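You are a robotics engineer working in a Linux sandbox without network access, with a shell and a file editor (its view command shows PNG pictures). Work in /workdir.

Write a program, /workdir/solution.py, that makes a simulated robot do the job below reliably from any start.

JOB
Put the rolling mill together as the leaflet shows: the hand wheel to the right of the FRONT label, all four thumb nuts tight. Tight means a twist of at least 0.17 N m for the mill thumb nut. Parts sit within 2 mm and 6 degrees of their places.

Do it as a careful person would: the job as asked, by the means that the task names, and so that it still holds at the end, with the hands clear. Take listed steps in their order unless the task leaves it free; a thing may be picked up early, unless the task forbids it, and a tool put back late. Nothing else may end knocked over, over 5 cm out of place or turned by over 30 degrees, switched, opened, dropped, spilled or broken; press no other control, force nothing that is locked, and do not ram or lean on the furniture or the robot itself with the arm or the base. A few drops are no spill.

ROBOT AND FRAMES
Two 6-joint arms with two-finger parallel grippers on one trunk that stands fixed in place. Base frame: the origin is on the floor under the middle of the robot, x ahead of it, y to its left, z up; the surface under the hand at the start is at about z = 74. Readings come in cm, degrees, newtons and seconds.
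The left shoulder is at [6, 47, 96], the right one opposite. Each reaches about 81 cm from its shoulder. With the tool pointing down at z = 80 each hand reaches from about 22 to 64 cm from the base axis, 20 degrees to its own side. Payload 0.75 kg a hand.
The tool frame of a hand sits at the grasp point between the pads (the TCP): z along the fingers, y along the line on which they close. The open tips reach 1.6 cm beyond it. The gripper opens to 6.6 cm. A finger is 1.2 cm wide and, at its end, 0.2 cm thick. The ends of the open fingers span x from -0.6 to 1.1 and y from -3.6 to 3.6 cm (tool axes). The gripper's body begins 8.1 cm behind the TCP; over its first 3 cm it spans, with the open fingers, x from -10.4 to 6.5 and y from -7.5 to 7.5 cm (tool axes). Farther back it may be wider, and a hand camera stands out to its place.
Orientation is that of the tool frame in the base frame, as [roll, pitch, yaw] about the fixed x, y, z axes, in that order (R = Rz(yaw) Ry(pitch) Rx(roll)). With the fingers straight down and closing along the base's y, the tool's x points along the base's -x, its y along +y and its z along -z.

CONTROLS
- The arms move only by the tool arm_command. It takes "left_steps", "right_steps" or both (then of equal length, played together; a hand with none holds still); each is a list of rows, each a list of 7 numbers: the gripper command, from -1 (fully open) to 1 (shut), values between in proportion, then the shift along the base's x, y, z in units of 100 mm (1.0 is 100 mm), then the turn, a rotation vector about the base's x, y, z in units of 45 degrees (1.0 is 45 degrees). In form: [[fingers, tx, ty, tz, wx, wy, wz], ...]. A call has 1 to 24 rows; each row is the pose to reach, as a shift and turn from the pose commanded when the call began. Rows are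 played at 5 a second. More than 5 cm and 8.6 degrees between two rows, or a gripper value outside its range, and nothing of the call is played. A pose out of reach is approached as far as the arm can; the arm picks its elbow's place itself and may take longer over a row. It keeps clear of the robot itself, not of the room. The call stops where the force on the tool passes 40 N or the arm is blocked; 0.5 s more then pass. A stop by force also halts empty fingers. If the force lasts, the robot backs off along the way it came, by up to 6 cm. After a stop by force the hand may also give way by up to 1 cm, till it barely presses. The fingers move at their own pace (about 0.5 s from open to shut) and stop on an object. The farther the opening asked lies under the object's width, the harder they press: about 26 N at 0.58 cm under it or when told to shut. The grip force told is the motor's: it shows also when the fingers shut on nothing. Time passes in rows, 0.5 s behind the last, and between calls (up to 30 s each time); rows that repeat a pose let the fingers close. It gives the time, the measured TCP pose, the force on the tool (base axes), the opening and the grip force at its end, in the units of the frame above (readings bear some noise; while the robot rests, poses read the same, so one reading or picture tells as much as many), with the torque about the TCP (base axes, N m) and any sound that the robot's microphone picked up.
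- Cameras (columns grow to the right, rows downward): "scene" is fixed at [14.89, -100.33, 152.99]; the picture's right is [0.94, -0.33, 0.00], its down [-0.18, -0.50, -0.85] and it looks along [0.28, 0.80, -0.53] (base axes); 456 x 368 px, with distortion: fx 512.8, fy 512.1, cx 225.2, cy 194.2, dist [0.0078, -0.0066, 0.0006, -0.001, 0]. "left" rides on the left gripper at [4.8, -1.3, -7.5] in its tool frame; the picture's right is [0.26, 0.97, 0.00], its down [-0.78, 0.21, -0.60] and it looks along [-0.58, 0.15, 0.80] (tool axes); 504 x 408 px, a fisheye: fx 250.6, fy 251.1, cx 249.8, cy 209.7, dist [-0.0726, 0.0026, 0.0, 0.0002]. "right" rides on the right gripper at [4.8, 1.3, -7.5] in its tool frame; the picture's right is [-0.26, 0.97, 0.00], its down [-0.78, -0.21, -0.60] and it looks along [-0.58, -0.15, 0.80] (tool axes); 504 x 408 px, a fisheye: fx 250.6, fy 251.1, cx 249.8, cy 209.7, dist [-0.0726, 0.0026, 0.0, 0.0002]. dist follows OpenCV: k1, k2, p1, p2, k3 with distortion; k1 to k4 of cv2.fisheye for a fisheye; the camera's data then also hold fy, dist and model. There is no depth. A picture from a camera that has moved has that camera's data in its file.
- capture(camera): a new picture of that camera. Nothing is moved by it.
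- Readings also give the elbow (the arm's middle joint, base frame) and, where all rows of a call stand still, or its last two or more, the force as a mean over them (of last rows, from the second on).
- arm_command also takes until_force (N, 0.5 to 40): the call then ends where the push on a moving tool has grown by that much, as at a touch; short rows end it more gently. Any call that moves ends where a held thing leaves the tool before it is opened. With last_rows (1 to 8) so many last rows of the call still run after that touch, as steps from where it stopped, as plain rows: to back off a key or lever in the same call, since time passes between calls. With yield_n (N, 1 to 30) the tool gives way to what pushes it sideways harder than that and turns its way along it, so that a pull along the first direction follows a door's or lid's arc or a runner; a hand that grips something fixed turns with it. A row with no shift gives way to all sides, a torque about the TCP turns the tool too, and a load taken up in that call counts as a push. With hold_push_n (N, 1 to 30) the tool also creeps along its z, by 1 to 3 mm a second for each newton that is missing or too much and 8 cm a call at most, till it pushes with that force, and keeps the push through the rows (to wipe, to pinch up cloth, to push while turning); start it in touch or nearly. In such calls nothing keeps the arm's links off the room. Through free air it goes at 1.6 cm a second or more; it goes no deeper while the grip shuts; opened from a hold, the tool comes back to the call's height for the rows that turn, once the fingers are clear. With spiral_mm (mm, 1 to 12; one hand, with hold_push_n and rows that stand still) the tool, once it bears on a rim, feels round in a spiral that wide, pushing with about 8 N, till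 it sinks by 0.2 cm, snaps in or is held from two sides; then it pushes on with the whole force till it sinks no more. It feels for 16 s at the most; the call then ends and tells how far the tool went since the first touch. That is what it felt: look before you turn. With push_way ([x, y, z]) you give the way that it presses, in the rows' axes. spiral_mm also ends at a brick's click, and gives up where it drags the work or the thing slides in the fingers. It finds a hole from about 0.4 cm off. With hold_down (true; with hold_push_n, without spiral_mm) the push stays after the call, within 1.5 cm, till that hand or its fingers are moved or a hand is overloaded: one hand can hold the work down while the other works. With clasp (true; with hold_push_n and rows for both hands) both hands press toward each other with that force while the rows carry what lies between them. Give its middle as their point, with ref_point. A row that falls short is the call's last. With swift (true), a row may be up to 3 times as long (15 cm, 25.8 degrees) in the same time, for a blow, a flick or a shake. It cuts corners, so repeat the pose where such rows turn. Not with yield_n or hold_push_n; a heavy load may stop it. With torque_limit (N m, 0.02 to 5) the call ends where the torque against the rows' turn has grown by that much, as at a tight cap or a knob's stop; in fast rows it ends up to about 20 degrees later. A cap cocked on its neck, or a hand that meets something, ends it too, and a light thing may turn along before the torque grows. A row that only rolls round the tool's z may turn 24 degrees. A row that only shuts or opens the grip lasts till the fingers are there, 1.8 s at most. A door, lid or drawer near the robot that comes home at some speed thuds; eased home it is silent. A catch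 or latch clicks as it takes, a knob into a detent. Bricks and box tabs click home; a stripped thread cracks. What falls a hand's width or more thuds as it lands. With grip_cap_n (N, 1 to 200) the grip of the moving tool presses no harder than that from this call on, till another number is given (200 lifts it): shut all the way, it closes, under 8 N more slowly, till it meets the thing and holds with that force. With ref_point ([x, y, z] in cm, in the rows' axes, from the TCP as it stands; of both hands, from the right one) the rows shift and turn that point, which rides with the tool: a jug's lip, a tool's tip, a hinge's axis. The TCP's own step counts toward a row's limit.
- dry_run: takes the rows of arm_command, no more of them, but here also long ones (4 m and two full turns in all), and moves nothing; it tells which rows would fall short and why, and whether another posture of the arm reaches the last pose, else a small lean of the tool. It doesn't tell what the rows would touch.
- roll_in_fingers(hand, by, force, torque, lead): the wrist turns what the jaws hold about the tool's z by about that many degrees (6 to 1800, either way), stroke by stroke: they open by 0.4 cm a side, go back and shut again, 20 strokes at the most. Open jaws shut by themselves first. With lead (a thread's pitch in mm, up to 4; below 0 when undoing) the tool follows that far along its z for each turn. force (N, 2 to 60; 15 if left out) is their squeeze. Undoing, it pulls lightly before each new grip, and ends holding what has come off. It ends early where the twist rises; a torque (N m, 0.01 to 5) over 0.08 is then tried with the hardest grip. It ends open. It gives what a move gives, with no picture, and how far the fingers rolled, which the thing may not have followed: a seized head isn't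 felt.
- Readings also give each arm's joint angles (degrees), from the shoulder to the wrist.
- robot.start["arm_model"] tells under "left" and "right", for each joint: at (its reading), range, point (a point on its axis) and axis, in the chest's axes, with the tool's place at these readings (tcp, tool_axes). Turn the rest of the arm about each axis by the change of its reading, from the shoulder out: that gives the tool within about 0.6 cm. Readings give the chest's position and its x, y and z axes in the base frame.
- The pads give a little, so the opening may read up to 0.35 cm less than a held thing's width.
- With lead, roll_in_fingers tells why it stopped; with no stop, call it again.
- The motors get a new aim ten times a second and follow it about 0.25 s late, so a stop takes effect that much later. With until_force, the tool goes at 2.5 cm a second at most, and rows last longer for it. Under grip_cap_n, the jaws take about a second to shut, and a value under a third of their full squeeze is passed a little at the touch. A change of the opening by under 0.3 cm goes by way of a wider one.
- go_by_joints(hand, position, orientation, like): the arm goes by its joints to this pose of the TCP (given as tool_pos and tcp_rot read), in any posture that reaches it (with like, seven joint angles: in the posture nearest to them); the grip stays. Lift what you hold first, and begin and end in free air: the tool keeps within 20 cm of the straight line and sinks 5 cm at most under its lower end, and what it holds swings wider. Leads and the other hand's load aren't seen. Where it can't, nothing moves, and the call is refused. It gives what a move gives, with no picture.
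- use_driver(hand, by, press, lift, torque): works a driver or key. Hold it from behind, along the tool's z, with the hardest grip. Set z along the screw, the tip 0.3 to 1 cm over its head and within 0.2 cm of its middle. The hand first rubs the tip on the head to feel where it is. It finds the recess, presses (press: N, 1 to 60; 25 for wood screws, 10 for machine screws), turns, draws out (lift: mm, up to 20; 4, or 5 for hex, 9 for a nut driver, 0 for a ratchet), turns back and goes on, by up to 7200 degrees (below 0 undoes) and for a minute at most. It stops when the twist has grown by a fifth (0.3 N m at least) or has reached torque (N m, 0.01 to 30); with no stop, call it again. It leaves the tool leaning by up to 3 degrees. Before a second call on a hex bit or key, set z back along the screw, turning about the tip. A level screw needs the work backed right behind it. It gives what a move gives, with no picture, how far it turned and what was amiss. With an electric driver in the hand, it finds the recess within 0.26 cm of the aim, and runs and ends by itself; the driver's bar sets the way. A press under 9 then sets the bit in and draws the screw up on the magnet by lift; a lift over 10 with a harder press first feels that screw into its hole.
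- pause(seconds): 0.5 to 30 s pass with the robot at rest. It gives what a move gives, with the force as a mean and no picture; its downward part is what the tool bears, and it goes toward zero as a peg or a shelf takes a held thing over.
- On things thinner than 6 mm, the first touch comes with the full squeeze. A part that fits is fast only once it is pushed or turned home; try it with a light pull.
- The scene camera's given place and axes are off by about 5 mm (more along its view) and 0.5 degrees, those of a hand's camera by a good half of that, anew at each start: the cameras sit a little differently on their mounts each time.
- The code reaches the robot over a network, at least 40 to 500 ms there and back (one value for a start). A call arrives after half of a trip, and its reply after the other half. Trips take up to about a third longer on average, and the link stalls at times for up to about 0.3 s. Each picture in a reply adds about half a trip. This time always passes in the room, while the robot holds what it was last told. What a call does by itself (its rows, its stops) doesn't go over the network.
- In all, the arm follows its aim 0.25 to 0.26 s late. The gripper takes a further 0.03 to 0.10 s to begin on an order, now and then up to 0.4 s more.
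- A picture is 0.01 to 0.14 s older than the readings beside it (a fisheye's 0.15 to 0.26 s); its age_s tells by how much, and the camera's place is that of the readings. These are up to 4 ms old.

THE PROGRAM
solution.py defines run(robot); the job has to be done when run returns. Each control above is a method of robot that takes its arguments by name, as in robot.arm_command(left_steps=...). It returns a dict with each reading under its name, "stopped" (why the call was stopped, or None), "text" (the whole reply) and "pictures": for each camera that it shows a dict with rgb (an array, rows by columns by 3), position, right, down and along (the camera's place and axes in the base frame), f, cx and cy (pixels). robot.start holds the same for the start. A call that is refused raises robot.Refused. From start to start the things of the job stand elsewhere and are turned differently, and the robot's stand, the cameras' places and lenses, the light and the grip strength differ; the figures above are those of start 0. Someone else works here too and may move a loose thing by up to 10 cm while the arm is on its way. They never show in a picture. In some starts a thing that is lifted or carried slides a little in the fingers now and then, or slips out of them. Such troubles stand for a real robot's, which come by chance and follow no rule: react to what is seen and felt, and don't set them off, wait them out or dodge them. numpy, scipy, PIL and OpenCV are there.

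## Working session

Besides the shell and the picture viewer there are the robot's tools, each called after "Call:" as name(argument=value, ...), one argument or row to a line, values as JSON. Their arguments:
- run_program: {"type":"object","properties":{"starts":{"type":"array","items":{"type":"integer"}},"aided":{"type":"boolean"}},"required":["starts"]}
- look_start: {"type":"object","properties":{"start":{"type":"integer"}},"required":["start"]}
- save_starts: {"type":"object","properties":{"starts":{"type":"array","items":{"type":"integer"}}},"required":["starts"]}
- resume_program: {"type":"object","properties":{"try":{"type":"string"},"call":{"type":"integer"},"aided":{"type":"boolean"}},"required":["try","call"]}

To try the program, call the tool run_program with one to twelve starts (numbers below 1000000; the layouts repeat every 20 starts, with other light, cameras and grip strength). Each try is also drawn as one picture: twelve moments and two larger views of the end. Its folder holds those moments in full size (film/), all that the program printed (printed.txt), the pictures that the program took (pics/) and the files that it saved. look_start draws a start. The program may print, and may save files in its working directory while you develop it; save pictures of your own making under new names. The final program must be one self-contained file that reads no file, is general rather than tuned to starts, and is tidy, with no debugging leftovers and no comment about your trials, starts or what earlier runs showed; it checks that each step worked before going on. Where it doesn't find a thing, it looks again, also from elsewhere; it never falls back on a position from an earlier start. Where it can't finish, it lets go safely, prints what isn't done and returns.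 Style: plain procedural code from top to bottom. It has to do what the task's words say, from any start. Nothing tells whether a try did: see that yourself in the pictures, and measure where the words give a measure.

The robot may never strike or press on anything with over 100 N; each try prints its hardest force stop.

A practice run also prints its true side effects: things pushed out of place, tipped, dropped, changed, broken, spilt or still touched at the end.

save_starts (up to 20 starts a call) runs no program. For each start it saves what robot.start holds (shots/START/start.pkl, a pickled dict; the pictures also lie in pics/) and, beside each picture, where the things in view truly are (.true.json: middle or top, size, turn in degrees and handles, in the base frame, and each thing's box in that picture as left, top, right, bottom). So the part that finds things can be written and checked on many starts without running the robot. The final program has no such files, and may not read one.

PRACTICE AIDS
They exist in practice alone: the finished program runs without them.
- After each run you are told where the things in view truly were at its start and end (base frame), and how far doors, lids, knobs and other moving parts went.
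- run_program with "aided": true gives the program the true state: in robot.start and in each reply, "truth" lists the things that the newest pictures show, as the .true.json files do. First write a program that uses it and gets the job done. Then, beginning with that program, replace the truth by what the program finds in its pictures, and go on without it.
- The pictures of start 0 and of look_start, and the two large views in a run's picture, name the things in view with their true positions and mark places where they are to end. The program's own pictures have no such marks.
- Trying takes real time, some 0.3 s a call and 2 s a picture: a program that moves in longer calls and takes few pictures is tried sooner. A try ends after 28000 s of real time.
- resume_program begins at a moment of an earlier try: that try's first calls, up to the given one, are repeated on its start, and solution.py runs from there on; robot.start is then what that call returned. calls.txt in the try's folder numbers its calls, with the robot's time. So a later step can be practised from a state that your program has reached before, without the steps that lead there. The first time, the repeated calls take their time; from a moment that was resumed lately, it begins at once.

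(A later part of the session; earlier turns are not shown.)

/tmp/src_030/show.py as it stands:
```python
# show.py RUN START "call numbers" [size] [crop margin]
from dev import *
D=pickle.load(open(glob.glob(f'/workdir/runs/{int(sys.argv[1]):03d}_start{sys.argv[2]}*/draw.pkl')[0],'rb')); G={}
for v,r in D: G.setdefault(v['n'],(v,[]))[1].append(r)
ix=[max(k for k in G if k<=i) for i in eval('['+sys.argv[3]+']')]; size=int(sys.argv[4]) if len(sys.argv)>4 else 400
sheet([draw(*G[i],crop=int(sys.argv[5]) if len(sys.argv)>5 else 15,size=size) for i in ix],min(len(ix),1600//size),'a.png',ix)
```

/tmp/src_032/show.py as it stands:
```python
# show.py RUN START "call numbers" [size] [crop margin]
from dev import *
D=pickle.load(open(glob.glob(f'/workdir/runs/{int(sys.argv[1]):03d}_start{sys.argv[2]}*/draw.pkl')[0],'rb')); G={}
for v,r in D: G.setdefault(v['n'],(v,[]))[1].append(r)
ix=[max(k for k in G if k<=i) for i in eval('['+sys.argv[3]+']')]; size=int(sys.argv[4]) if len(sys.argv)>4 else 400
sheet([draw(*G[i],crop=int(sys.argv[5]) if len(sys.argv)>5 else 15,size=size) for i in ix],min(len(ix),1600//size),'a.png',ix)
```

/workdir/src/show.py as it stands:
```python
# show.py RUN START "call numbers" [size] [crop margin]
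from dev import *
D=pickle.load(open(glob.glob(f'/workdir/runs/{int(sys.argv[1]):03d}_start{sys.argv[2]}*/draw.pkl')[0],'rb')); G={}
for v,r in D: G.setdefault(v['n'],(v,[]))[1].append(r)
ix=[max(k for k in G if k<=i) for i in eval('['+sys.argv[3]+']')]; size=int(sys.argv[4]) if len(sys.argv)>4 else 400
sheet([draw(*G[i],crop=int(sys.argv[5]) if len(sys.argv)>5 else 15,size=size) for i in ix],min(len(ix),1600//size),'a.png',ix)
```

```bash
cd /workdir/src; sed -n 1,135p pa_steps.py; sed -n 185,260p p8_find.py
```

```text
# ---------------------------------------------------------------- picking up and setting down

WEIGHTS = {'wheel': 5.0, 'roller': 3.7, 'yoke': 4.7, 'double': 1.3, 'cap': 0.8, 'bronze': 0.6, 'nut': 0.2, 'gear': 0.9,
           'handle': 1.1}


def level_slack(T, across, height, tilt, spin):
    """The covariance, in a part's own axes, of errors that are given in the room's axes."""
    R = np.kron(np.eye(2), T[:3, :3])
    return R.T @ slack_of((across, across, height), (tilt, tilt, spin)) @ R


def backed_off(T, distance):
    """A tool pose moved up along the faces of its fingers."""
    return pose(distance * unit(Z - T[2, 1] * T[:3, 1])) @ T


def held_pose(part):
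    return tool(part['hand']) @ part['held']


def lose(part, why):
    """Gives a part up for lost, so that it will be looked for."""
    if part['hand']:
        part['pose'] = held_pose(part)
        arms[part['hand']].update(load=None, force=0 * Z)
    state['last seen'][part['kind']] = part['pose']
    forget(part)
    raise Trouble(f'the {part["kind"]} {why}')


def see_held(part, view, radius):
    """Finds how a part sits in the fingers. Tells how well it is seen."""
    guess = held_pose(part)
    tips = inv(part['held']) @ pose(TIPS)
    carry = np.kron(np.eye(2), tips[:3, :3])
    carry[:3, 3:] = np.cross(tips[:3, 3], tips[:3, :3].T).T
    slack = carry @ slack_of((0.05 + 0.3 * radius, 0.08, 0.05 + 0.2 * radius), (1.5, 2 + 6 * radius, 2 + 3 * radius)) @ carry.T
    found = locate(view, part['kind'], guess, slack, radius, neighbours(guess[:3, 3], part))
    note('  held %.2f' % found['score'], brief(inv(tips) @ inv(guess) @ found['pose'] @ tips), gap_of(part['hand']))  # dev
    part.update(pose=found['pose'], held=inv(tool(part['hand'])) @ found['pose'])
    return found['score']


def reach_for(hand, T, width):
    set_gap(hand, width + PLAY)
    slide(hand, backed_off(T, 0.25))
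    settle(hand, T, TIPS, 0.1, 0.13)


def pick(part, hand, grip, width):
    park(OTHER[hand])
    arms[hand]['gap'] = OPEN
    travel(hand, backed_off(part['pose'] @ grip, 4.5))
    found = locate(look(hand), part['kind'], part['pose'], level_slack(part['pose'], 0.5, 0.15, 2, 5), 1.0,
                   neighbours(part['pose'][:3, 3], part))
    note('  pick %.2f' % found['score'], brief(found['pose']), brief(inv(part['pose']) @ found['pose']))  # dev
    if found['score'] < 0.22:
        lose(part, 'is not where it was')
    part.update(pose=found['pose'], taken=found['pose'])
    reach_for(hand, part['pose'] @ grip, width)
    set_gap(hand, 0)
    if not 0.55 * width < gap_of(hand) < width + 0.7:
        note('  gap', gap_of(hand), width)  # dev
        set_gap(hand, width + PLAY)
        lose(part, 'was missed')
    part.update(hand=hand, width=width, held=inv(tool(hand)) @ part['pose'])
    part['held'][1, 3] = inv(grip)[1, 3]
    arms[hand].update(load=part, force=WEIGHTS[part['kind']] * Z)
    slide(hand, raised(tool(hand), 3))
    before = held_pose(part)
    if see_held(part, look(hand), 0.5) < 0.2 or (before - part['pose'])[2, 3] > 0.25:
        raise Trouble(f'the {part["kind"]} sits badly in the fingers')


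def let_go(part, play, distance):
    hand = part['hand']
    part['hand'] = None
    arms[hand].update(load=None, force=0 * Z)
    set_gap(hand, gap_of(hand) + play)
    slide(hand, backed_off(tool(hand), distance))


def set_down(part, T):
    """Sets a held part down at T. If something is in the way there, that spot stays barred."""
    hand = part['hand']
    state['barred'].append(T[:2, 3])
    travel(hand, raised(T, 1.6) @ inv(part['held']))
    slide(hand, raised(T, 0.6) @ inv(part['held']))
    if (held_pose(part) - T)[2, 3] > 1.6 and T is not part['taken']:
        raise Trouble(f'the {part["kind"]} cannot be set down there')
    state['barred'].pop()
    for height in (-0.1, -0.45):
        if (held_pose(part) - T)[2, 3] > 0.25:
            slide(hand, raised(T, height) @ inv(part['held']), 0.6, free=False)
    righted = turn_onto(T[:3, 2], Z) if tilt_of(T) < RIGHTING.get(part['kind'], 0) * DEG + 0.01 else np.eye(3)
    part['pose'] = T if T is part['taken'] else lying(part['kind'], held_pose(part)[:3, 3], righted @ T[:3, :3])
    note('  down', brief(inv(T) @ held_pose(part)))  # dev
    let_go(part, PLAY, 4.5)


def put_back(part):
    """Sets a held part down on the bench: where it was taken if the hand has room there, else on free ground."""
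    hand, points, part['pose'] = part['hand'], obstacles(), part['taken']
    rests = [(part['taken'], -REGRIP_COST if part['taken'][2, 3] < BOARD + 3.6 else np.inf)]
    if is_small(part):
        rests += rests_for(part, lyings(part), state['work'])
    tools = np.array([T @ inv(part['held']) for T, _ in rests])
    costs = reach_costs(hand, tools, 35) + [cost for _, cost in rests]
    roomy = (k for k in np.argsort(costs) if costs[k] < np.inf and clearance(tools[k], gap_of(hand) + PLAY, points)[0] > 0.3)
    set_down(part, rests[next(roomy, 0)][0])


# ---------------------------------------------------------------- putting parts into the mill

def move_mill(T):
    state['work'] = T
    for part in parts:
        if part['seat'] is not None:
            part['pose'] = T @ part['seat']


def shape_mill():
    """Makes one shape of all that is built so far."""
    built = [part for part in parts if part['seat'] is not None]
    SHAPES['mill'] = {'edges': np.vstack([moved(part['seat'], SHAPES[part['kind']]['edges']) for part in built
                                          if part['kind'] not in BLOCKS + ROLLERS]),
                      'faces': [f for part in built for f in faces_in(part['seat'], SHAPES[part['kind']]['faces'])],
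                      'corners': SHAPES['frame']['corners']}


def see_mill(view, radius=0.0):
    """Corrects the pose of the mill by a view."""
    for other in neighbours(part['pose'][:3, 3]):
        if is_small(other) and overlap(part, other):
            other_score, T = recognise(views, other['kind'], other['pose'][:3, 3], [other['pose'][:3, :3]], parts[:1])
            if other_score < 0.45 * score:
                state['last seen'][other['kind']] = other['pose']
                forget(other)
            elif other_score > 0.4:
                other['pose'] = T
    return not any(overlap(part, other) for other in neighbours(part['pose'][:3, 3]))


def find_parts(views, closer):
    """Adds the missing parts that the views show. With closer, the likeliest spots get a closer look."""
    for kind in filter(missing, COUNTS):
        known = [part for part in parts if part['kind'] != 'board']
        spots = [*apply(state['home'], CRADLES[:1])] * (kind == 'roller')
        spots = (spots + [spot for spot in spots_of(views, kind, known) if on_bench(spot)])[:missing(kind) + 4]
        if closer:
            spots = sorted(spots, key=lambda spot: -identify(views, kind, spot)[0])[:missing(kind) + 2]
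        for spot in spots:
            if not missing(kind):
                break
            near = views
            if closer:
                near = [look_at(spot, 3)]
                near.append(look_at(spot, 3, near))
            score, T = identify(near, kind, spot)
            note('find', kind, closer, round(score, 2), brief(T))  # dev
            part = new_part(kind, grounded(kind, T))
            if score > 0.33 - 0.01 * state['tries'] and has_room(part, score, near):
                parts.append(part)


def spot_frame(views):
    """The pose of the frame, but for a half turn."""
    tries = [recognise([view], 'frame', spot, stances('frame'), ()) for spot in spots_of(views, 'frame', [])[:2]
             for view in sorted(views, key=lambda v: -np.count_nonzero(shown(v, SHAPES['frame']['cloud'] + spot)[1]))[:3]]
    score, T = max(tries, key=lambda t: t[0], default=(0, None))
    note('spot frame', round(score, 2))  # dev
    if score < 0.25:
        raise Trouble('the frame was not found')
    return pose((*T[:2, 3], BOARD), turn(Z * heading(T[:, 0])))


def facing(T, way):
    """A pose or its half turn, whichever has its x nearer to a direction."""
    return T if T[:3, 0] @ way > 0 else T @ spun(np.pi * Z)


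def find_frame(views):
    """Finds the frame, and with its help the errors of the arms."""
    mill, sightings = spot_frame(views), []
    for view in sorted(views, key=lambda v: -shown(v, apply(mill, SHAPES['frame']['cloud']))[1].sum()):
        found = locate(view, 'frame', mill, slack_of(1.5, 4), 2.4)
        if found['score'] > 0.35 and found['count'] > 40:
            seen = inv(tool_at(view['hand'], view['q'])) @ found['pose']
            sightings.append((view['hand'], view['q'], seen, found['slack']))
            mill = calibrate_arms(sightings, mill)
    note('frame', len(sightings), round(state['residual'], 2), brief(mill))  # dev
    if any(sum(sighting[0] == hand for sighting in sightings) < 3 for hand in SIDE):
        raise Trouble('the frame was not seen well enough')
    return mill


def colours_at(views, points, others):
    """The colours that the views show at points."""
    pairs = [shown(view, points, others) for view in views]
    return np.vstack([read_pixels(view['rgb'], pixels[None])[0][worth > 0] for view, (pixels, worth) in zip(views, pairs)])


def label_side(mill):
    """The frame's pose with the FRONT label, which is lighter than the paint beside it, at its front."""
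    mill = facing(mill, X)
    hand = nearer_hand(mill[:3, 3])
    park(OTHER[hand])
    travel(hand, mill @ pose((-15, 0, 16), turn(160 * DEG * Y)))
```

```bash
cd /workdir/src; ./lf 42 215 0 3000 "badly\|see_held\|held\|drop\|not found\|missed" | tail -60 | cut -c1-220
```

```text
bash: ./lf: No such file or directory
```

```bash
cd /workdir; cat lf; grep -n "badly\|held\|drop\|not found\|missed\|pick" runs/042_start215/out.txt | tail -70 | cut -c1-220
```

```text
#!/bin/bash
# lf RUN START from to PATTERN
/workdir/lg $1 $2 $3 $4 | grep -E "$5" | cut -c1-150
313:[509 864s]   pick 0.81 [ 60.2   13.31  76.03  -0.32  -0.33 110.7 ] [ 0.09 -0.05  0.05 -0.38  0.06 -0.01]
314:[515 874s]   held 0.75 [-0.    0.01  0.02 -0.14  0.04 -0.26] 2.44
315:[518 885s]   held 0.70 [ 0.01 -0.   -0.01  0.02  0.31  0.05] 2.44
319:[520 888s]   held 0.64 [-0.02  0.01  0.02 -0.01 -0.28 -0.05] 2.44
330:[532 909s]   held 0.52 [-0.01  0.01  0.01  0.3  -0.02  0.09] 2.44
337:[540 922s]   pick 0.74 [ 59.77 -24.82  76.96   2.16 -15.16 159.39] [ 0.03 -0.01  0.34  0.05  0.12  0.11]
338:[546 930s]   held 0.66 [ 0.02 -0.01 -0.    0.02 -0.   -0.01] 2.96
339:[549 939s]   held 0.60 [-0.02 -0.01  0.01 -0.34  0.43 -0.11] 2.96
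343:[551 941s]   held 0.59 [-0.   -0.    0.   -0.05  0.02  0.01] 2.96
347:[553 943s]   held 0.60 [-0.    0.    0.    0.07 -0.04 -0.04] 2.96
359:[564 998s]   held 0.58 [ 0.01  0.02  0.01 -0.16  0.05  0.06] 2.96
369:[575 1016s]   pick 0.78 [ 36.96  -3.71  75.49  -0.1   -0.32 -60.82] [-0.3   0.12 -0.01  0.07 -0.31 -0.82]
370:[585 1024s]   held 0.63 [-0.04  0.   -0.1  -0.17 -0.14  0.1 ] 2.25
371:[588 1030s]   held 0.67 [-0.01 -0.    0.01 -0.04 -0.42  0.01] 2.25
375:[590 1032s]   held 0.69 [-0.    0.    0.    0.2  -0.15 -0.03] 2.25
383:[599 1043s]   held 0.67 [-0.03 -0.   -0.02 -0.45 -0.33  0.07] 2.24
390:[605 1051s]   pick 0.52 [ 48.85  19.75  75.61  -0.09   0.14 -61.17] [-0.08 -0.12  0.11 -0.14  0.07 -1.17]
391:[611 1056s]   held 0.63 [-0.01  0.   -0.02 -0.44  2.   -0.01] 2.21
392:[613 1060s]   held 0.61 [-0.01  0.01 -0.   -0.27 -2.91  0.06] 2.21
396:[615 1062s]   held 0.59 [ 0.01  0.01 -0.01 -0.52 -0.24 -0.01] 2.21
404:[619 1068s]   held 0.53 [-0.    0.   -0.01 -0.83 -0.15 -0.02] 2.21
411:[626 1079s]   pick 0.82 [39.78 -8.63 75.55  0.67 -0.53 -1.39] [-0.18 -0.1   0.05  0.68 -0.53 -0.34]
412:[632 1087s]   held 0.68 [ 0.02 -0.01 -0.08 -0.09  0.01  0.14] 2.27
413:[634 1091s]   held 0.72 [ 0.01 -0.   -0.01  0.01 -0.12 -0.02] 2.27
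417:[636 1093s]   held 0.68 [ 0.   -0.   -0.01  0.18 -0.16 -0.08] 2.27
425:[642 1103s]   held 0.66 [-0.01  0.02 -0.02 -0.73 -0.72  0.34] 2.26
432:[650 1115s]   pick 0.54 [47.42 30.35 75.73 -0.23 -2.05 31.33] [-0.11  0.13  0.23 -0.74 -1.9   1.34]
433:[658 1122s]   held 0.69 [ 0.06 -0.    0.04  0.19  4.61 -0.01] 2.27
439:[672 1145s]   pick 0.61 [47.53 30.15 75.63 -0.17 -1.48  6.27] [-0.1  -0.03  0.13 -0.23 -1.47  1.7 ]
440:[679 1151s]   held 0.69 [-0.09 -0.   -0.04 -0.02  3.64 -0.01] 2.27
441:[681 1155s]   held 0.67 [-0.04 -0.   -0.    0.16 -4.37 -0.07] 2.27
445:[683 1158s]   held 0.64 [ 0.    0.    0.   -0.13  0.4   0.  ] 2.27
454:[692 1182s]   held 0.64 [-0.02 -0.01  0.   -0.36  0.92 -0.01] 2.25
523:[914 1863s]   pick 0.56 [48.55 -9.68 75.83 -0.2  -0.06 -0.8 ] [-0.15  0.01  0.03 -0.2  -0.06 -0.12]
524:[922 1875s]   held 0.46 [-0.   -0.02 -0.07  0.05  0.07 -1.39] 1.89
525:[924 1879s]   held 0.43 [ 0.01  0.   -0.01  0.07 -0.13 -0.23] 1.89
529:[926 1881s]   held 0.45 [ 0.01  0.   -0.01 -0.14  0.2  -0.07] 1.89
540:[938 1917s]   held 0.42 [ 0.01 -0.   -0.   -0.19 -0.22 -0.92] 1.87
547:[945 1929s]   pick 0.52 [ 47.46 -23.42  75.85  -0.3   -0.06  13.12] [-0.04  0.03  0.05 -0.3  -0.02 -0.24]
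548:[952 1935s]   held 0.47 [-0.05 -0.02 -0.05  0.6  -0.09  1.33] 1.89
555:[966 1958s]   pick 0.53 [ 47.9  -23.31  75.86  -0.06  -0.03  11.52] [ 0.08 -0.01  0.06 -0.07 -0.03 -0.12]
556:[972 1966s]   held 0.46 [-0.06 -0.02 -0.02 -0.13  0.46  0.08] 1.89
558:[976 1977s]   held 0.53 [ 0.02  0.01 -0.01  0.86 -0.13  1.38] 1.87
567:[984 1989s]   held 0.51 [ 0.    0.   -0.01  0.27 -0.09  0.16] 1.87
574:[991 2002s]   pick 0.61 [ 39.7  -19.21  77.32  -0.77   0.39  89.83] [ 0.09  0.16  0.12 -0.25  0.74  0.37]
575:[998 2008s]   held 0.59 [ 0.01 -0.01 -0.07 -0.13 -0.88 -0.06] 1.52
587:[1031 2068s]   pick 0.23 [ 47.31 -11.05  76.35  61.46  83.87  83.77] [ 0.18 -0.5  -0.21  1.36 -0.99  1.86]
589:[1040 2076s]   held 0.10 [-0.    0.04  0.04 -0.23  2.46 -0.86] 1.55
590:[1040 2076s] TROUBLE the handle sits badly in the fingers
597:[1061 2105s]   pick 0.27 [ 47.62 -11.01  75.88  64.49  83.07  81.37] [-0.09 -0.46  0.32  1.5  -2.67  0.66]
598:[1067 2111s]   held 0.08 [-0.06  0.02 -0.01 -0.89  0.98  1.13] 1.53
599:[1067 2111s] TROUBLE the handle sits badly in the fingers
606:[1087 2142s]   pick 0.32 [ 47.5  -10.9   75.85  66.04  81.9   79.31] [ 0.14 -0.05 -0.08  0.5  -2.31 -0.05]
607:[1093 2148s]   held 0.09 [-0.36 -0.03 -0.14 -0.87  4.89  0.67] 1.53
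608:[1093 2148s] TROUBLE the handle sits badly in the fingers
616:[1114 2178s]   pick 0.31 [ 47.14 -10.51  75.83  60.07  86.79  79.78] [ 0.47 -0.05 -0.26  0.17  4.59 -4.08]
617:[1124 2184s]   held 0.08 [-0.06  0.05 -0.04  0.4  -0.96  1.71] 1.55
618:[1124 2184s] TROUBLE the handle sits badly in the fingers
626:[1145 2209s]   pick 0.31 [ 47.05 -10.61  76.    57.23  91.28  79.13] [-0.06  0.16 -0.12  1.78  3.07 -2.45]
627:[1153 2215s]   held 0.09 [-0.    0.03  0.    0.59 -1.74  1.55] 1.55
628:[1153 2215s] TROUBLE the handle sits badly in the fingers
635:[1175 2244s]   pick 0.31 [ 46.89 -10.84  75.96  53.68  93.94  80.21] [-0.15 -0.08 -0.23 -0.19  3.15 -1.83]
636:[1181 2250s]   held 0.10 [-0.03  0.03 -0.04  0.81 -1.18  0.3 ] 1.53
637:[1181 2250s] TROUBLE the handle sits badly in the fingers
645:[1203 2275s]   pick 0.30 [ 47.   -10.91  75.97  51.37  93.74  79.37] [-0.12  0.01  0.07 -0.8  -0.05 -2.01]
646:[1210 2280s]   held 0.10 [-0.    0.05  0.02 -0.1  -1.08  0.72] 1.55
647:[1210 2280s] TROUBLE the handle sits badly in the fingers
654:[1232 2307s]   pick 0.32 [ 47.07 -10.94  75.94  50.01  93.49  78.74] [-0.05 -0.03  0.05 -0.49 -0.18 -1.26]
655:[1238 2312s]   held 0.10 [-0.01  0.04  0.03 -0.19 -0.87  0.17] 1.55
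656:[1238 2312s] TROUBLE the handle sits badly in the fingers
```

```bash
cd /workdir/src; cat pb_run.py
```

```text
# ---------------------------------------------------------------- sliding the mill
# The hand slides the mill by a front post. It pushes in strokes, swinging about its fingertips with the elbow at
# rest, because the elbow's friction would add to the force that the robot reads and stop it.

SWINGS = (27, 22, 17, 12, 0)
LIFT = 0.4


def swung(grip, angle):
    """A grip on a post, or an array of them, swung about the fingertips to lean so many degrees more."""
    R, result = turn(-angle * DEG * Y), grip.copy()
    result[..., :3, :3] = R @ grip[..., :3, :3]
    result[..., :3, 3] += (grip - result)[..., :3, :3] @ TIPS
    return result


def post_grip(goal, swings):
    """The hand, the grip on a post and the swing with which to slide the mill. An arm is stiffest along its reach."""
    grips, widths, _, _ = grips_of('frame')
    choices = []
    for hand, swing in itertools.product(SIDE, swings):
        costs = ((135 - tilt_of(grips) / DEG + swing / 2) / 10) ** 2 + 2 * (grips[:, 1, 3] * SIDE[hand] > 0) - 0.3 * swing
        for T, held in ((state['work'], grips), (goal, swung(grips, swing))):
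            points = np.vstack([apply(part['pose'] if part['seat'] is None else T @ part['seat'], SHAPES[part['kind']]['cloud'])
                                for part in parts])
            room = np.minimum(*(clearance(T @ held @ pose(-back * Z), widths + PLAY, points) for back in (0, 4)))
            costs = costs + np.where(room > 0.3, 0, np.inf)
            costs = costs + np.maximum(*(reach_costs(hand, T @ held @ pose(-back * Z), 60) for back in (0, 5)))
        costs = costs - 20 * abs(unit((goal - state['work'])[:3, 3]) @ unit(goal[:3, 3] - SHOULDER[hand]))
        choices.append((costs.min(), hand, grips[costs.argmin()], swing))
    cost, hand, grip, swing = min(choices, key=lambda choice: choice[0])
    note('post %.1f' % cost, hand, swing, brief(grip), round(180 - tilt_of(grip) / DEG), joints_at(hand, state['work'] @ grip) // DEG, joints_at(hand, goal @ swung(grip, swing)) // DEG)  # dev
    if cost == np.inf:
        raise Trouble('there is no way to grip the frame')
    return hand, grip, swing


def haul(hand, goal, grips):
    """Slides the held mill toward a goal with as much force as that takes, bearing some of its weight.

    The hand passes through the grips on the way, and stops at the last. Returns about where the mill then is."""
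    def rest():
        return (apply(goal @ grips[0], TIPS) - apply(tool(hand), TIPS)) * [1, 1, 0]

    way, effort, k = unit(rest()), 8.0, 0
    for _ in range(40):
        before, elbow = rest(), joints(hand)[2]
        if before @ way < 0.6 or gap_of(hand) < 1.2 or 0 < k == len(grips) - 1:
            break
        course = unit(before - (before @ way - 5) * way)
        arms[hand]['force'] = effort * (course + LIFT * Z)
        choices = joints_at(hand, pose(0.2 * course - before) @ goal @ grips)
        k = np.argmin(abs(choices[:, 2] - elbow))
        choices[1:, 2] = elbow
        if not follow(hand, [choices[k]], 0.5, free=False):
            break
        note('  shove', k, rest()[:2], '%.2f %.0f' % (apply(tool(hand), TIPS)[2] - 78.8, effort), state['reading'][hand + '_force'], gap_of(hand))  # dev
        spare = 35 - length(state['reading'][hand + '_force'])
        effort = np.clip(effort + min(2 * (1.3 - (before - rest()) @ way), 0.4 * spare), 4, 32)
    arms[hand]['force'], mill = 0 * Z, pose(-rest()) @ goal
    follow(hand, [joints_at(hand, mill @ grips[k])], 1.5, free=False)
    return mill


def shove(goal, swings):
    """Slides the mill over the board toward a goal."""
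    hand, grip, swing = post_grip(goal, swings)
    park(OTHER[hand])
    arms[hand]['gap'] = OPEN
    travel(hand, state['work'] @ grip @ pose(-5 * Z))
    see_mill(look(hand), 1.0)
    set_gap(hand, 1.8 + PLAY)
    slide(hand, state['work'] @ grip)
    settle(hand, state['work'] @ grip, TIPS, 0.15, 0.3)
    set_gap(hand, 0)
    move_mill(haul(hand, goal, np.array([swung(grip, angle) for angle in np.arange(0, swing + 0.1, 0.25)])))
    set_gap(hand, 1.8 + PLAY)
    slide(hand, tool(hand) @ pose(-5 * Z), free=False)
    regain_aim(hand)
    find_mill()
    note('SHOVED', brief(state['work']), brief(goal))  # dev


def bring_mill(goal, near_enough, swings):
    for _ in range(12):
        if length((state['work'] - goal)[:2, 3]) < near_enough:
            return
        clear_ground(lane_to(goal), goal)
        shove(goal, swings)
    raise Trouble('the mill did not slide far enough')


def fetch_mill():
    bring_mill(work_place(), 1.8, (0,))


def return_mill():
    bring_mill(state['home'], 2.0, SWINGS)


# ---------------------------------------------------------------- the job

def recover():
    """Brings both hands into free air, empty. Finds the mill again if they were at it, and looks for lost parts."""
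    at_mill = bool(parts) and any(length((tool(hand) - state['work'])[:2, 3]) < 16 for hand in SIDE)
    state['astray'] = state['astray'] or at_mill
    state['lane'] = state['lane'][:0]
    for hand, arm in arms.items():
        if not arm['load'] and arm['gap'] < 2:
            set_gap(hand, gap_of(hand) + 1)
        if tool(hand)[2, 3] < BOARD + 17:
            slide(hand, raised(tool(hand), min(8, BOARD + 18 - tool(hand)[2, 3])), 1.5, free=False)
        lose_aim(hand)
        if arm['load']:
            put_back(arm['load'])
    if state['astray']:
        find_mill()
        state['astray'] = False
    for kind in filter(missing, list(state['last seen'])):
        search_near(kind)
    search_bench()


def attempt(action, *arguments):
    """Tries a step until it has worked. Tells whether it did."""
    for tries in range(9):
        state['tries'] = tries
        try:
            if tries:
                recover()
            action(*arguments)
            return True
        except (Trouble, state['robot'].Refused) as trouble:
            state['troubles'] += 1
            note('TROUBLE', trouble)  # dev
            print(f'Trying again, because {trouble}.')
    return False


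def begin(robot):
    state.update({'robot': robot, 'reading': robot.start, 'troubles': 0, 'astray': False,
                  'last seen': {}, 'lane': np.zeros((0, 2)), 'barred': []})
    for hand in SIDE:
        arms[hand] = {'error': np.zeros(9), 'lags': FIRST_LAGS, 'gap': OPEN, 'load': None, 'force': 0 * Z,
                      'tint': BOARD_TINT}
        lose_aim(hand)
        regain_aim(hand)


def run(robot):
    begin(robot)
    mounts = [(f'mounting a {step[0]}', mount, *step) for step in STEPS]
    nuts = [('tightening a nut', tighten, *STEPS[k]) for k in (9, 12, 10, 11)]
    jobs = [('finding the parts', survey), ('drawing the frame near', fetch_mill), *mounts[:-3], *nuts, *mounts[-3:-1],
            ('mounting the handle', mesh, *STEPS[-1]), ('putting the mill back', return_mill)]
    for k, (_, *job) in enumerate(jobs):
        if k < FIRST[0]: continue  # dev
        if not attempt(*job):
            print('Not done: ' + ', '.join(name for name, *_ in jobs[k:]) + '.')
            note('GAVE UP', k)  # dev
            attempt(recover)
            break
        checkpoint(k)  # dev
    else:
        print('The mill is assembled.')
    for hand in SIDE:
        attempt(park, hand)
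```

```bash
cd /workdir; sed -n 574,600p runs/042_start215/out.txt | cut -c1-200; cd src; export OMP_NUM_THREADS=1 OPENBLAS_NUM_THREADS=1; python3 show.py 42 215 "1031,1040,1061,1067"
```

```text
[991 2002s]   pick 0.61 [ 39.7  -19.21  77.32  -0.77   0.39  89.83] [ 0.09  0.16  0.12 -0.25  0.74  0.37]
[998 2008s]   held 0.59 [ 0.01 -0.01 -0.07 -0.13 -0.88 -0.06] 1.52
[999 2013s]    !! arm_command  ['heard: thud']
[999 2013s] DROPPED handle 15 38 [40.08 -6.52 96.69]
[1000 2014s] TROUBLE the handle slipped from the fingers
[1008 2026s] spot mill 0 0.46 [39.95  9.68 74.8  -0.13 -0.13  1.74]
[1018 2046s] find handle True 0.43 [ 47.57 -11.14  76.3   71.37  96.8   75.82]
[1018 2046s] LANDED handle None missing 0 [ 47.57 -11.14  76.85] 90
[1023 2053s]   mill 0.52 785 [0.03 0.13 0.03 0.23 0.08 0.16]
[1023 2054s]   SEATED gear 0.54 168 [-0.02 -0.06  0.03] [0.54 0.14] None
[1027 2058s]   mill 0.51 670 [ 0.02 -0.04  0.    0.17  0.04  0.06]
[1027 2058s]   SEATED gear 0.53 169 [-0.02  0.02  0.02] [0.53 0.15] None
[1027 2061s] plan handle [ 47.57 -11.14  76.85  58.43  83.98  83.98] cost 13.2 right [  40.05   -8.67   77.94   21.05  -36.45 -115.62] lean 10 45 1.6 8
[1031 2068s]   pick 0.23 [ 47.31 -11.05  76.35  61.46  83.87  83.77] [ 0.18 -0.5  -0.21  1.36 -0.99  1.86]
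[1039 2075s] WIDE 0.76 [-0.    0.45  0.57 -0.03 -0.47 -0.18] [39.82 61.81 37.88  4.26 89.12 18.63] [1.4, 1.4, -6.6]
[1040 2076s]   held 0.10 [-0.    0.04  0.04 -0.23  2.46 -0.86] 1.55
[1040 2076s] TROUBLE the handle sits badly in the fingers
[1045 2082s]   down [-0.03  0.09  0.09 -0.36 -0.01  0.04]
[1054 2092s]   mill 0.53 787 [-0.03  0.06  0.03 -0.08 -0.   -0.03]
[1054 2092s]   SEATED gear 0.52 169 [-0.01 -0.06  0.03] [0.52 0.14] None
[1058 2097s]   mill 0.51 675 [ 0.   -0.1   0.   -0.03  0.04 -0.01]
[1058 2097s]   SEATED gear 0.49 169 [-0.03  0.02  0.02] [0.49 0.16] None
[1058 2099s] plan handle [ 47.31 -11.05  76.35  61.46  83.87  83.77] cost 13.6 right [  40.05   -8.67   77.94   19.87  -37.11 -115.62] lean 7 50 1.6 9
[1061 2105s]   pick 0.27 [ 47.62 -11.01  75.88  64.49  83.07  81.37] [-0.09 -0.46  0.32  1.5  -2.67  0.66]
[1067 2111s]   held 0.08 [-0.06  0.02 -0.01 -0.89  0.98  1.13] 1.53
[1067 2111s] TROUBLE the handle sits badly in the fingers
[1072 2117s]   down [ 0.02 -0.01 -0.09  0.2   0.33 -0.15]
```

View /workdir/v/a.png

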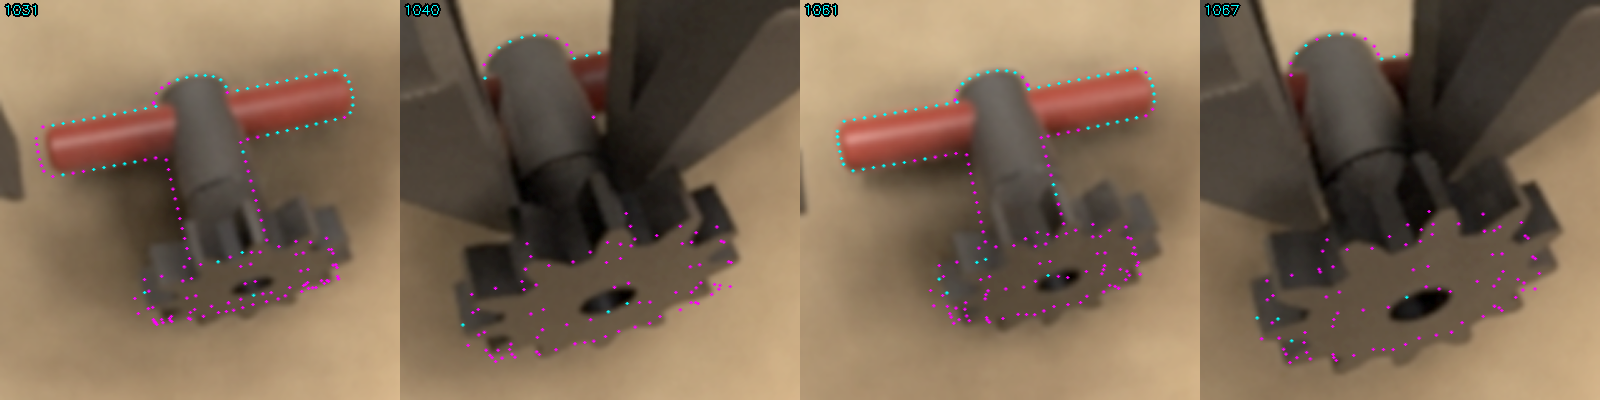

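```bash
cd /workdir/src; grep -n "^def " p3_fit.py p7_sight.py p8_find.py p9_plan.py p6_room.py | cut -c1-120; sed -n '/^def locate/,/^def [a-z_]*(.*$/p' p7_sight.py | head -70; grep -n "handle" p2c_parts.py p6_room.py p7_sight.py p8_find.py p9_plan.py | cut -c1-200
```

```text
p3_fit.py:3:def finger_solids(gap, margin=0.0):
p3_fit.py:14:def faces_in(T, faces):
p3_fit.py:18:def hidden(points, faces):
p3_fit.py:29:def cross_rows(a, b):
p3_fit.py:33:def visible_edges(view, form, T, screens):
p3_fit.py:60:def read_pixels(image, pixels):
p3_fit.py:64:def edge_candidates(view, edges, reach):
p3_fit.py:86:def edge_rates(lens, T, points, normals):
p3_fit.py:94:def fit(view, form, guess, slack, screens=(), reaches=(6, 3, 2), start=None):
p3_fit.py:120:def edge_maps(view):
p3_fit.py:132:def match(view, form, T, radius, screens=()):
p3_fit.py:154:def slack_of(shift, angle):
p7_sight.py:5:def look(hand):
p7_sight.py:12:def camera_of(view):
p7_sight.py:16:def screens_in(view, things):
p7_sight.py:21:def neighbours(point, without=None):
p7_sight.py:27:def with_teeth_turned(kind, guesses):
p7_sight.py:32:def locate(view, kind, guess, slack, radius=0.0, others=()):
p7_sight.py:43:def calibrate_arms(sightings, mill):
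p8_find.py:22:def shown(view, points, others=()):
p8_find.py:32:def uncovered(view, things):
p8_find.py:41:def spots_of(views, kind, others):
p8_find.py:64:def on_bench(spot):
p8_find.py:69:def resting(kind):
p8_find.py:74:def stances(kind, fallen=False):
p8_find.py:85:def refine_over(views, kind, T, slack, others):
p8_find.py:97:def recognise(views, kind, spot, rotations, others):
p8_find.py:115:def grounded(kind, T):
p8_find.py:127:def overlap(a, b):
p8_find.py:134:def new_part(kind, T, seat=None):
p8_find.py:138:def is_small(part):
p8_find.py:143:def forget(part):
p8_find.py:147:def identify(views, kind, spot):
p8_find.py:158:def look_at(point, radius, views=()):
p8_find.py:179:def missing(kind):
p8_find.py:183:def has_room(part, score, views):
p8_find.py:196:def find_parts(views, closer):
p8_find.py:218:def spot_frame(views):
p8_find.py:229:def facing(T, way):
p8_find.py:234:def find_frame(views):
p8_find.py:249:def colours_at(views, points, others):
p8_find.py:255:def label_side(mill):
p8_find.py:275:def look_round(extra_spin=0):
p8_find.py:286:def survey():
p8_find.py:313:def find_below(views, kind, tops):
p8_find.py:327:def search_near(kind):
p8_find.py:344:def search_bench():
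p9_plan.py:13:def pinches(kind):
p9_plan.py:34:def rough_pinches(kind):
p9_plan.py:44:def grips_of(kind, source=pinches):
p9_plan.py:57:def reach_costs(hand, tools, easy_lean):
p9_plan.py:73:def footprint(kind, T):
p9_plan.py:77:def lying(kind, spot, R):
p9_plan.py:82:def rests_for(part, rotations, mill):
p9_plan.py:103:def lyings(part):
p9_plan.py:115:def mill_before(kind, T):
p9_plan.py:122:def pick_costs(part, grips, widths, own, points=None):
p9_plan.py:131:def hemmed_in(part, mill):
p9_plan.py:139:def plan(part, seats, mill, aside=False, rough=False):
p9_plan.py:206:def lane_to(T):
p9_plan.py:212:def work_place():
p9_plan.py:224:def spins(position, count, axis=Z):
p9_plan.py:228:def flips(seats):
p6_room.py:11:def nearest(points, faces):
p6_room.py:18:def obstacles(without=None):
p6_room.py:24:def inside_board(points):
p6_room.py:30:def floor_under(points):
p6_room.py:35:def headroom(tools):
p6_room.py:41:def clearance(tools, gaps, points):
p6_room.py:57:def travel(hand, T):
p6_room.py:76:def park(hand):
def locate(view, kind, guess, slack, radius=0.0, others=()):
    """Fits a part that lies within radius of a guessed pose, perhaps behind other things."""
    camera, form, screens = camera_of(view), SHAPES[kind], screens_in(view, others)
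    seen = inv(camera) @ guess
    starts = with_teeth_turned(kind, [seen, match(view, form, seen, radius, screens)[1]] if radius else [seen])
    reaches = (12, 7, 4, 3, 2) if radius > 1 and length(form['corners']).max() > 5 else (6, 4, 3, 2)
    result = max((fit(view, form, seen, slack, screens, reaches, start) for start in starts), key=lambda r: r['score'])
    DRAW.append(({'rgb': view['rgb'], 'lens': view['lens'], 'n': view.get('n')}, result))  # dev
    return {**result, 'pose': camera @ result['pose']}


def calibrate_arms(sightings, mill):
p2c_parts.py:75:def handle_shape():
p2c_parts.py:110:          'handle': handle_shape()}
p8_find.py:5:COUNTS = {'wheel': 1, 'yoke': 1, 'handle': 1, 'gear': 2, 'cap': 2, 'bronze': 2, 'nut': 4, 'double': 2, 'roller': 1}
p8_find.py:8:         'yoke': (GREEN, 2.0, 3.5, 0), 'handle': (RED, 4.0, 1.8, 0), 'gear': (IRON, 1.5, 1.5, 0),
p8_find.py:12:PERIODS = {'frame': 180, 'wheel': 360, 'roller': 180, 'yoke': 180, 'handle': 180, 'gear': 22.5, 'cap': 180,
p8_find.py:18:         'nut': (48 * X, 90 * X, 180 * X), 'gear': (90 * X, 144 * X, 180 * X), 'handle': (108 * X, 70 * Y)}
p9_plan.py:10:RIGHTING = {'bronze': 22, 'double': 22, 'cap': 22, 'nut': 22, 'gear': 60, 'handle': 35}
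p9_plan.py:29:            'handle': [(-0.7 * Z, turn(a * DEG * Z) @ Y, 1.6, abs(a) / 10, not a) for a in (0, -20, 20)]
p9_plan.py:242:         + [('handle', spins((0, 0, 13.97), 4)[1::2], (1.75, 0.8))])
```

```bash
cd /workdir/src; sed -n 1,183p p8_find.py
```

```text
# ---------------------------------------------------------------- finding the parts

COUNTS = {'wheel': 1, 'yoke': 1, 'handle': 1, 'gear': 2, 'cap': 2, 'bronze': 2, 'nut': 4, 'double': 2, 'roller': 1}
# For each kind: its telltale paint, the height over the table and the spread at which that shows, and where on it.
SIGNS = {'frame': (GREEN, 2.0, 4.0, 0), 'wheel': (RED, 4.0, 1.0, -7), 'roller': (STEEL, 4.0, 2.0, 0),
         'yoke': (GREEN, 2.0, 3.5, 0), 'handle': (RED, 4.0, 1.8, 0), 'gear': (IRON, 1.5, 1.5, 0),
         'cap': (BLUE, 2.0, 1.0, 0), 'bronze': (BRONZE, 1.4, 1.0, 0), 'double': (BRASS, 2.0, 1.0, 0),
         'nut': (BRASS, 1.6, 0.8, 0)}
# The turn about its upright axis, in degrees, after which a part looks the same again.
PERIODS = {'frame': 180, 'wheel': 360, 'roller': 180, 'yoke': 180, 'handle': 180, 'gear': 22.5, 'cap': 180,
           'bronze': 180, 'double': 180, 'nut': 15}
BLOCKS = ('bronze', 'double', 'cap')
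ROLLERS = ('wheel', 'roller')
# The turns, in degrees, after which a part that falls over comes to rest.
FALLS = {'bronze': (90 * X, 90 * Y, 180 * X), 'cap': (90 * X, 90 * Y, 180 * X), 'double': (90 * X, 90 * Y),
         'nut': (48 * X, 90 * X, 180 * X), 'gear': (90 * X, 144 * X, 180 * X), 'handle': (108 * X, 70 * Y)}
BENCH = np.stack(np.meshgrid(np.arange(20, 80, 0.4), np.arange(-50, 66, 0.4), indexing='ij'), -1)


def shown(view, points, others=()):
    """Pixels of points in a view, and how well it shows them: not at all if hidden, the better the nearer."""
    seen = apply(inv(camera_of(view)), points)
    pixels = project(view['lens'], seen)
    column, row = np.clip(pixels.round().astype(int), 0, np.array(view['clear'].shape[::-1]) - 1).T
    worth = view['clear'][row, column] * (length(seen) < 48) * np.minimum(22 / length(seen), 1.5) ** 3
    worth[worth > 0] *= ~hidden(seen[worth > 0], view['fingers'] + screens_in(view, others))
    return pixels, worth


def uncovered(view, things):
    """A mask of the pixels that show none of some things."""
    mask = np.ones(view['clear'].shape, np.uint8)
    for thing in things:
        pixels = project(view['lens'], apply(inv(camera_of(view)) @ thing['pose'], 1.15 * SHAPES[thing['kind']]['corners']))
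        cv2.fillConvexPoly(mask, cv2.convexHull(pixels.round().astype(np.int32)), 0)
    return mask


def spots_of(views, kind, others):
    """Places on the bench where the views agree on a part's paint, the likeliest first."""
    paint, height, spread, _ = SIGNS[kind]
    points = np.insert(BENCH, 2, TABLE + height, 2)
    votes, total = 0, 0.15
    for view in views:
        if 'worth' not in view:
            coarse = np.insert(BENCH[1::3, 1::3], 2, TABLE + 2, 2)
            worth = shown(view, coarse.reshape(-1, 3), others[:1])[1].reshape(coarse.shape[:2])
            view['worth'] = cv2.resize(worth, BENCH.shape[1::-1])
        pixels = project(view['lens'], apply(inv(camera_of(view)), points))
        worth = view['worth'] * read_pixels(uncovered(view, others[1:]), pixels)
        votes, total = votes + worth * read_pixels(paint_map(view, paint, False), pixels), total + worth
    votes = votes / total / 255
    for other in others:
        corners = (apply(other['pose'], 1.1 * SHAPES[other['kind']]['corners'])[:, :2] - BENCH[0, 0]) / 0.4
        cv2.fillConvexPoly(votes, cv2.convexHull(corners[:, ::-1].round().astype(np.int32)), 0)
    votes = cv2.GaussianBlur(votes, (0, 0), spread / 0.4)
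    reach = np.minimum(*(length(BENCH - SHOULDER[hand][:2]) for hand in SIDE))
    peaks = (votes == cv2.dilate(votes, np.ones((11, 11)))) & (votes > 0.04) & (reach < 77)
    return points[peaks][np.argsort(-votes[peaks])]


def on_bench(spot):
    """Whether a spot is on the bench, which ends a little in front of the board."""
    return inside_board(spot) > -22 and apply(inv(state['home']), spot)[0] > BOARD_SPAN[0, 0] - 6.5


def resting(kind):
    """How a part rests on level ground: the hand wheel props up its end of the roller."""
    return turn(-7.9 * DEG * X * (kind == 'wheel'))


def stances(kind, fallen=False):
    """The ways in which a part may lie, as rotations."""
    step = 7.5 if kind == 'gear' else 15
    leans = [np.eye(3)] + [resting(kind)] * (kind == 'wheel')
    leans += [turn((20 if kind in BLOCKS else 14) * DEG * w) for w in (X, -X, Y, -Y) if kind in FALLS]
    if not fallen:
        return [turn(Z * yaw * DEG) @ R for R in leans for yaw in np.arange(0, PERIODS[kind], step)]
    return [turn(Z * yaw * DEG) @ turn(fall * DEG) for fall in FALLS[kind]
            for yaw in (np.arange(0, PERIODS[kind], step) if kind == 'double' or fall[0] == 180 else range(0, 360, 15))]


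def refine_over(views, kind, T, slack, others):
    """Fits a part to several views in turn. Returns its pose and how well they bear it out."""
    scores = []
    for view in views + views:
        camera = camera_of(view)
        result = fit(view, SHAPES[kind], inv(camera) @ T, slack, screens_in(view, others),
                     (5, 3, 2) if len(scores) < len(views) else (2,))
        T, slack = camera @ result['pose'], result['slack'] + slack_of(0.1, 0.5)
        scores.append(result['score'])
    return np.mean(scores[len(views):]), T


def recognise(views, kind, spot, rotations, others):
    """The best pose of a part at a spot, out of the given rotations, and its score."""
    around = spot + 1.5 * SIGNS[kind][2] * np.array([X, -X, Y, -Y, 0 * Z])
    worth = [np.prod(shown(view, around, others)[1] + 0.02) for view in views]
    views = [views[k] for k in np.argsort(worth)[::-1][:3] if worth[k] >= 1e-4 * max(worth)]
    camera, screens, tries = camera_of(views[0]), screens_in(views[0], others), []
    radius = 3.5 if kind == 'roller' else 0.5 + 0.6 * SIGNS[kind][2]
    cradled = length(apply(state['home'], CRADLES + SIGNS[kind][3] * Y) - spot).min() < 3 if kind in ROLLERS else False
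    for R in rotations:
        height = SIGNS[kind][1] if cradled else 0.6 - (SHAPES[kind]['corners'] @ R[2]).min()
        guess = pose((*spot[:2], TABLE + height), R) @ pose(-SIGNS[kind][3] * Y)
        score, seen = match(views[0], SHAPES[kind], inv(camera) @ guess, radius, screens)
        ray = camera[:3, :3] @ seen[:3, 3]
        tries.append((score, pose(camera[:3, 3] + ray * (guess[2, 3] - camera[2, 3]) / ray[2], R)))
    tries = sorted(tries, key=lambda t: -t[0])[:2 + len(tries) // 20]
    return max((refine_over(views, kind, T, slack_of(0.6, 10), others) for _, T in tries), key=lambda t: t[0])


def grounded(kind, T):
    """The pose of a part that seems to be just over or under the ground, moved onto it. If it has nothing to lean on, level."""
    points, up = apply(T, SHAPES[kind]['cloud']), T[:3, :3] @ np.round(0.53 * T[2, :3])
    if kind in ROLLERS:
        return T
    if up.any() and min(abs(inside_board(points)).min(), cKDTree(obstacles()).query(points)[0].min()) > 1.0:
        T = pose(T[:3, 3], turn_onto(up, Z) @ T[:3, :3])
        points = apply(T, SHAPES[kind]['cloud'])
    gap = (points[:, 2] - np.where(inside_board(points) > 0.3, BOARD, TABLE)).min()
    return raised(T, -gap) if abs(gap) < 0.6 else T


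def overlap(a, b):
    """Whether two parts would take up the same room."""
    return length((a['pose'] - b['pose'])[:3, 3]) < 1.8 * (a['kind'] == b['kind']) or any(
        nearest(apply(inv(p['pose']) @ q['pose'], SHAPES[q['kind']]['cloud']), SHAPES[p['kind']]['faces']) < -0.3
        for p, q in ((a, b), (b, a)))


def new_part(kind, T, seat=None):
    return {'kind': kind, 'pose': T, 'seat': seat, 'hand': None}


def is_small(part):
    """Whether a part is loose and easily moved out of the way."""
    return part['seat'] is None and part['kind'] not in ('board', 'yoke', *ROLLERS)


def forget(part):
    parts[:] = [other for other in parts if other is not part]


def identify(views, kind, spot):
    """The score and pose of a part at a spot, upright or fallen over."""
    others = neighbours(spot)
    score, T = recognise(views, kind, spot, stances(kind), others)
    if kind in BLOCKS and score < 0.55 or kind in FALLS and kind in state['last seen']:
        fallen_score, fallen = recognise(views, kind, spot, stances(kind, True), others)
        if fallen_score > score + 0.04:
            return fallen_score - 0.04, fallen
    return score, T


def look_at(point, radius, views=()):
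    """Takes a view of all within a radius of a point, from another side than the given views."""
    points, others, choices = obstacles(), neighbours(point), []
    around = point + radius * np.array([X, -X, Y, -Y, 0 * Z]) + Z
    hand = nearer_hand(point)
    fingers = faces_in(inv(arms[hand]['eye']), map(faces_of, finger_solids(OPEN)))
    inward = unit((SHOULDER[hand] - point) * [1, 1, 0])
    for back, rise, lean, spin in itertools.product((-3, 2, 7, 14), (4, 8, 13), (0, 20, 35), range(-120, 121, 40)):
        T = hanging(hand, point + back * inward + (radius + rise) * Z, lean, spin)
        view = {**arms[hand], 'hand': hand, 'q': joints_at(hand, T), 'fingers': fingers}
        if within_limits(view['q']) and min(headroom(T), clearance(T, OPEN, points)[0]) > 2.0:
            apart = min([length((camera_of(view) - camera_of(other))[:3, 3]) for other in views] + [8])
            worth = shown(view, around, others)[1] * unit(apply(inv(camera_of(view)), around))[:, 2] ** 3
            choices.append((np.prod(worth + 0.01) ** 0.2 * (1 + apart) ** 2, T))
    if choices:
        park(OTHER[hand])
        arms[hand]['gap'] = OPEN
        travel(hand, max(choices, key=lambda choice: choice[0])[1])
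    return look(hand)


def missing(kind):
    return COUNTS[kind] - sum(part['kind'] == kind for part in parts)


def has_room(part, score, views):
```

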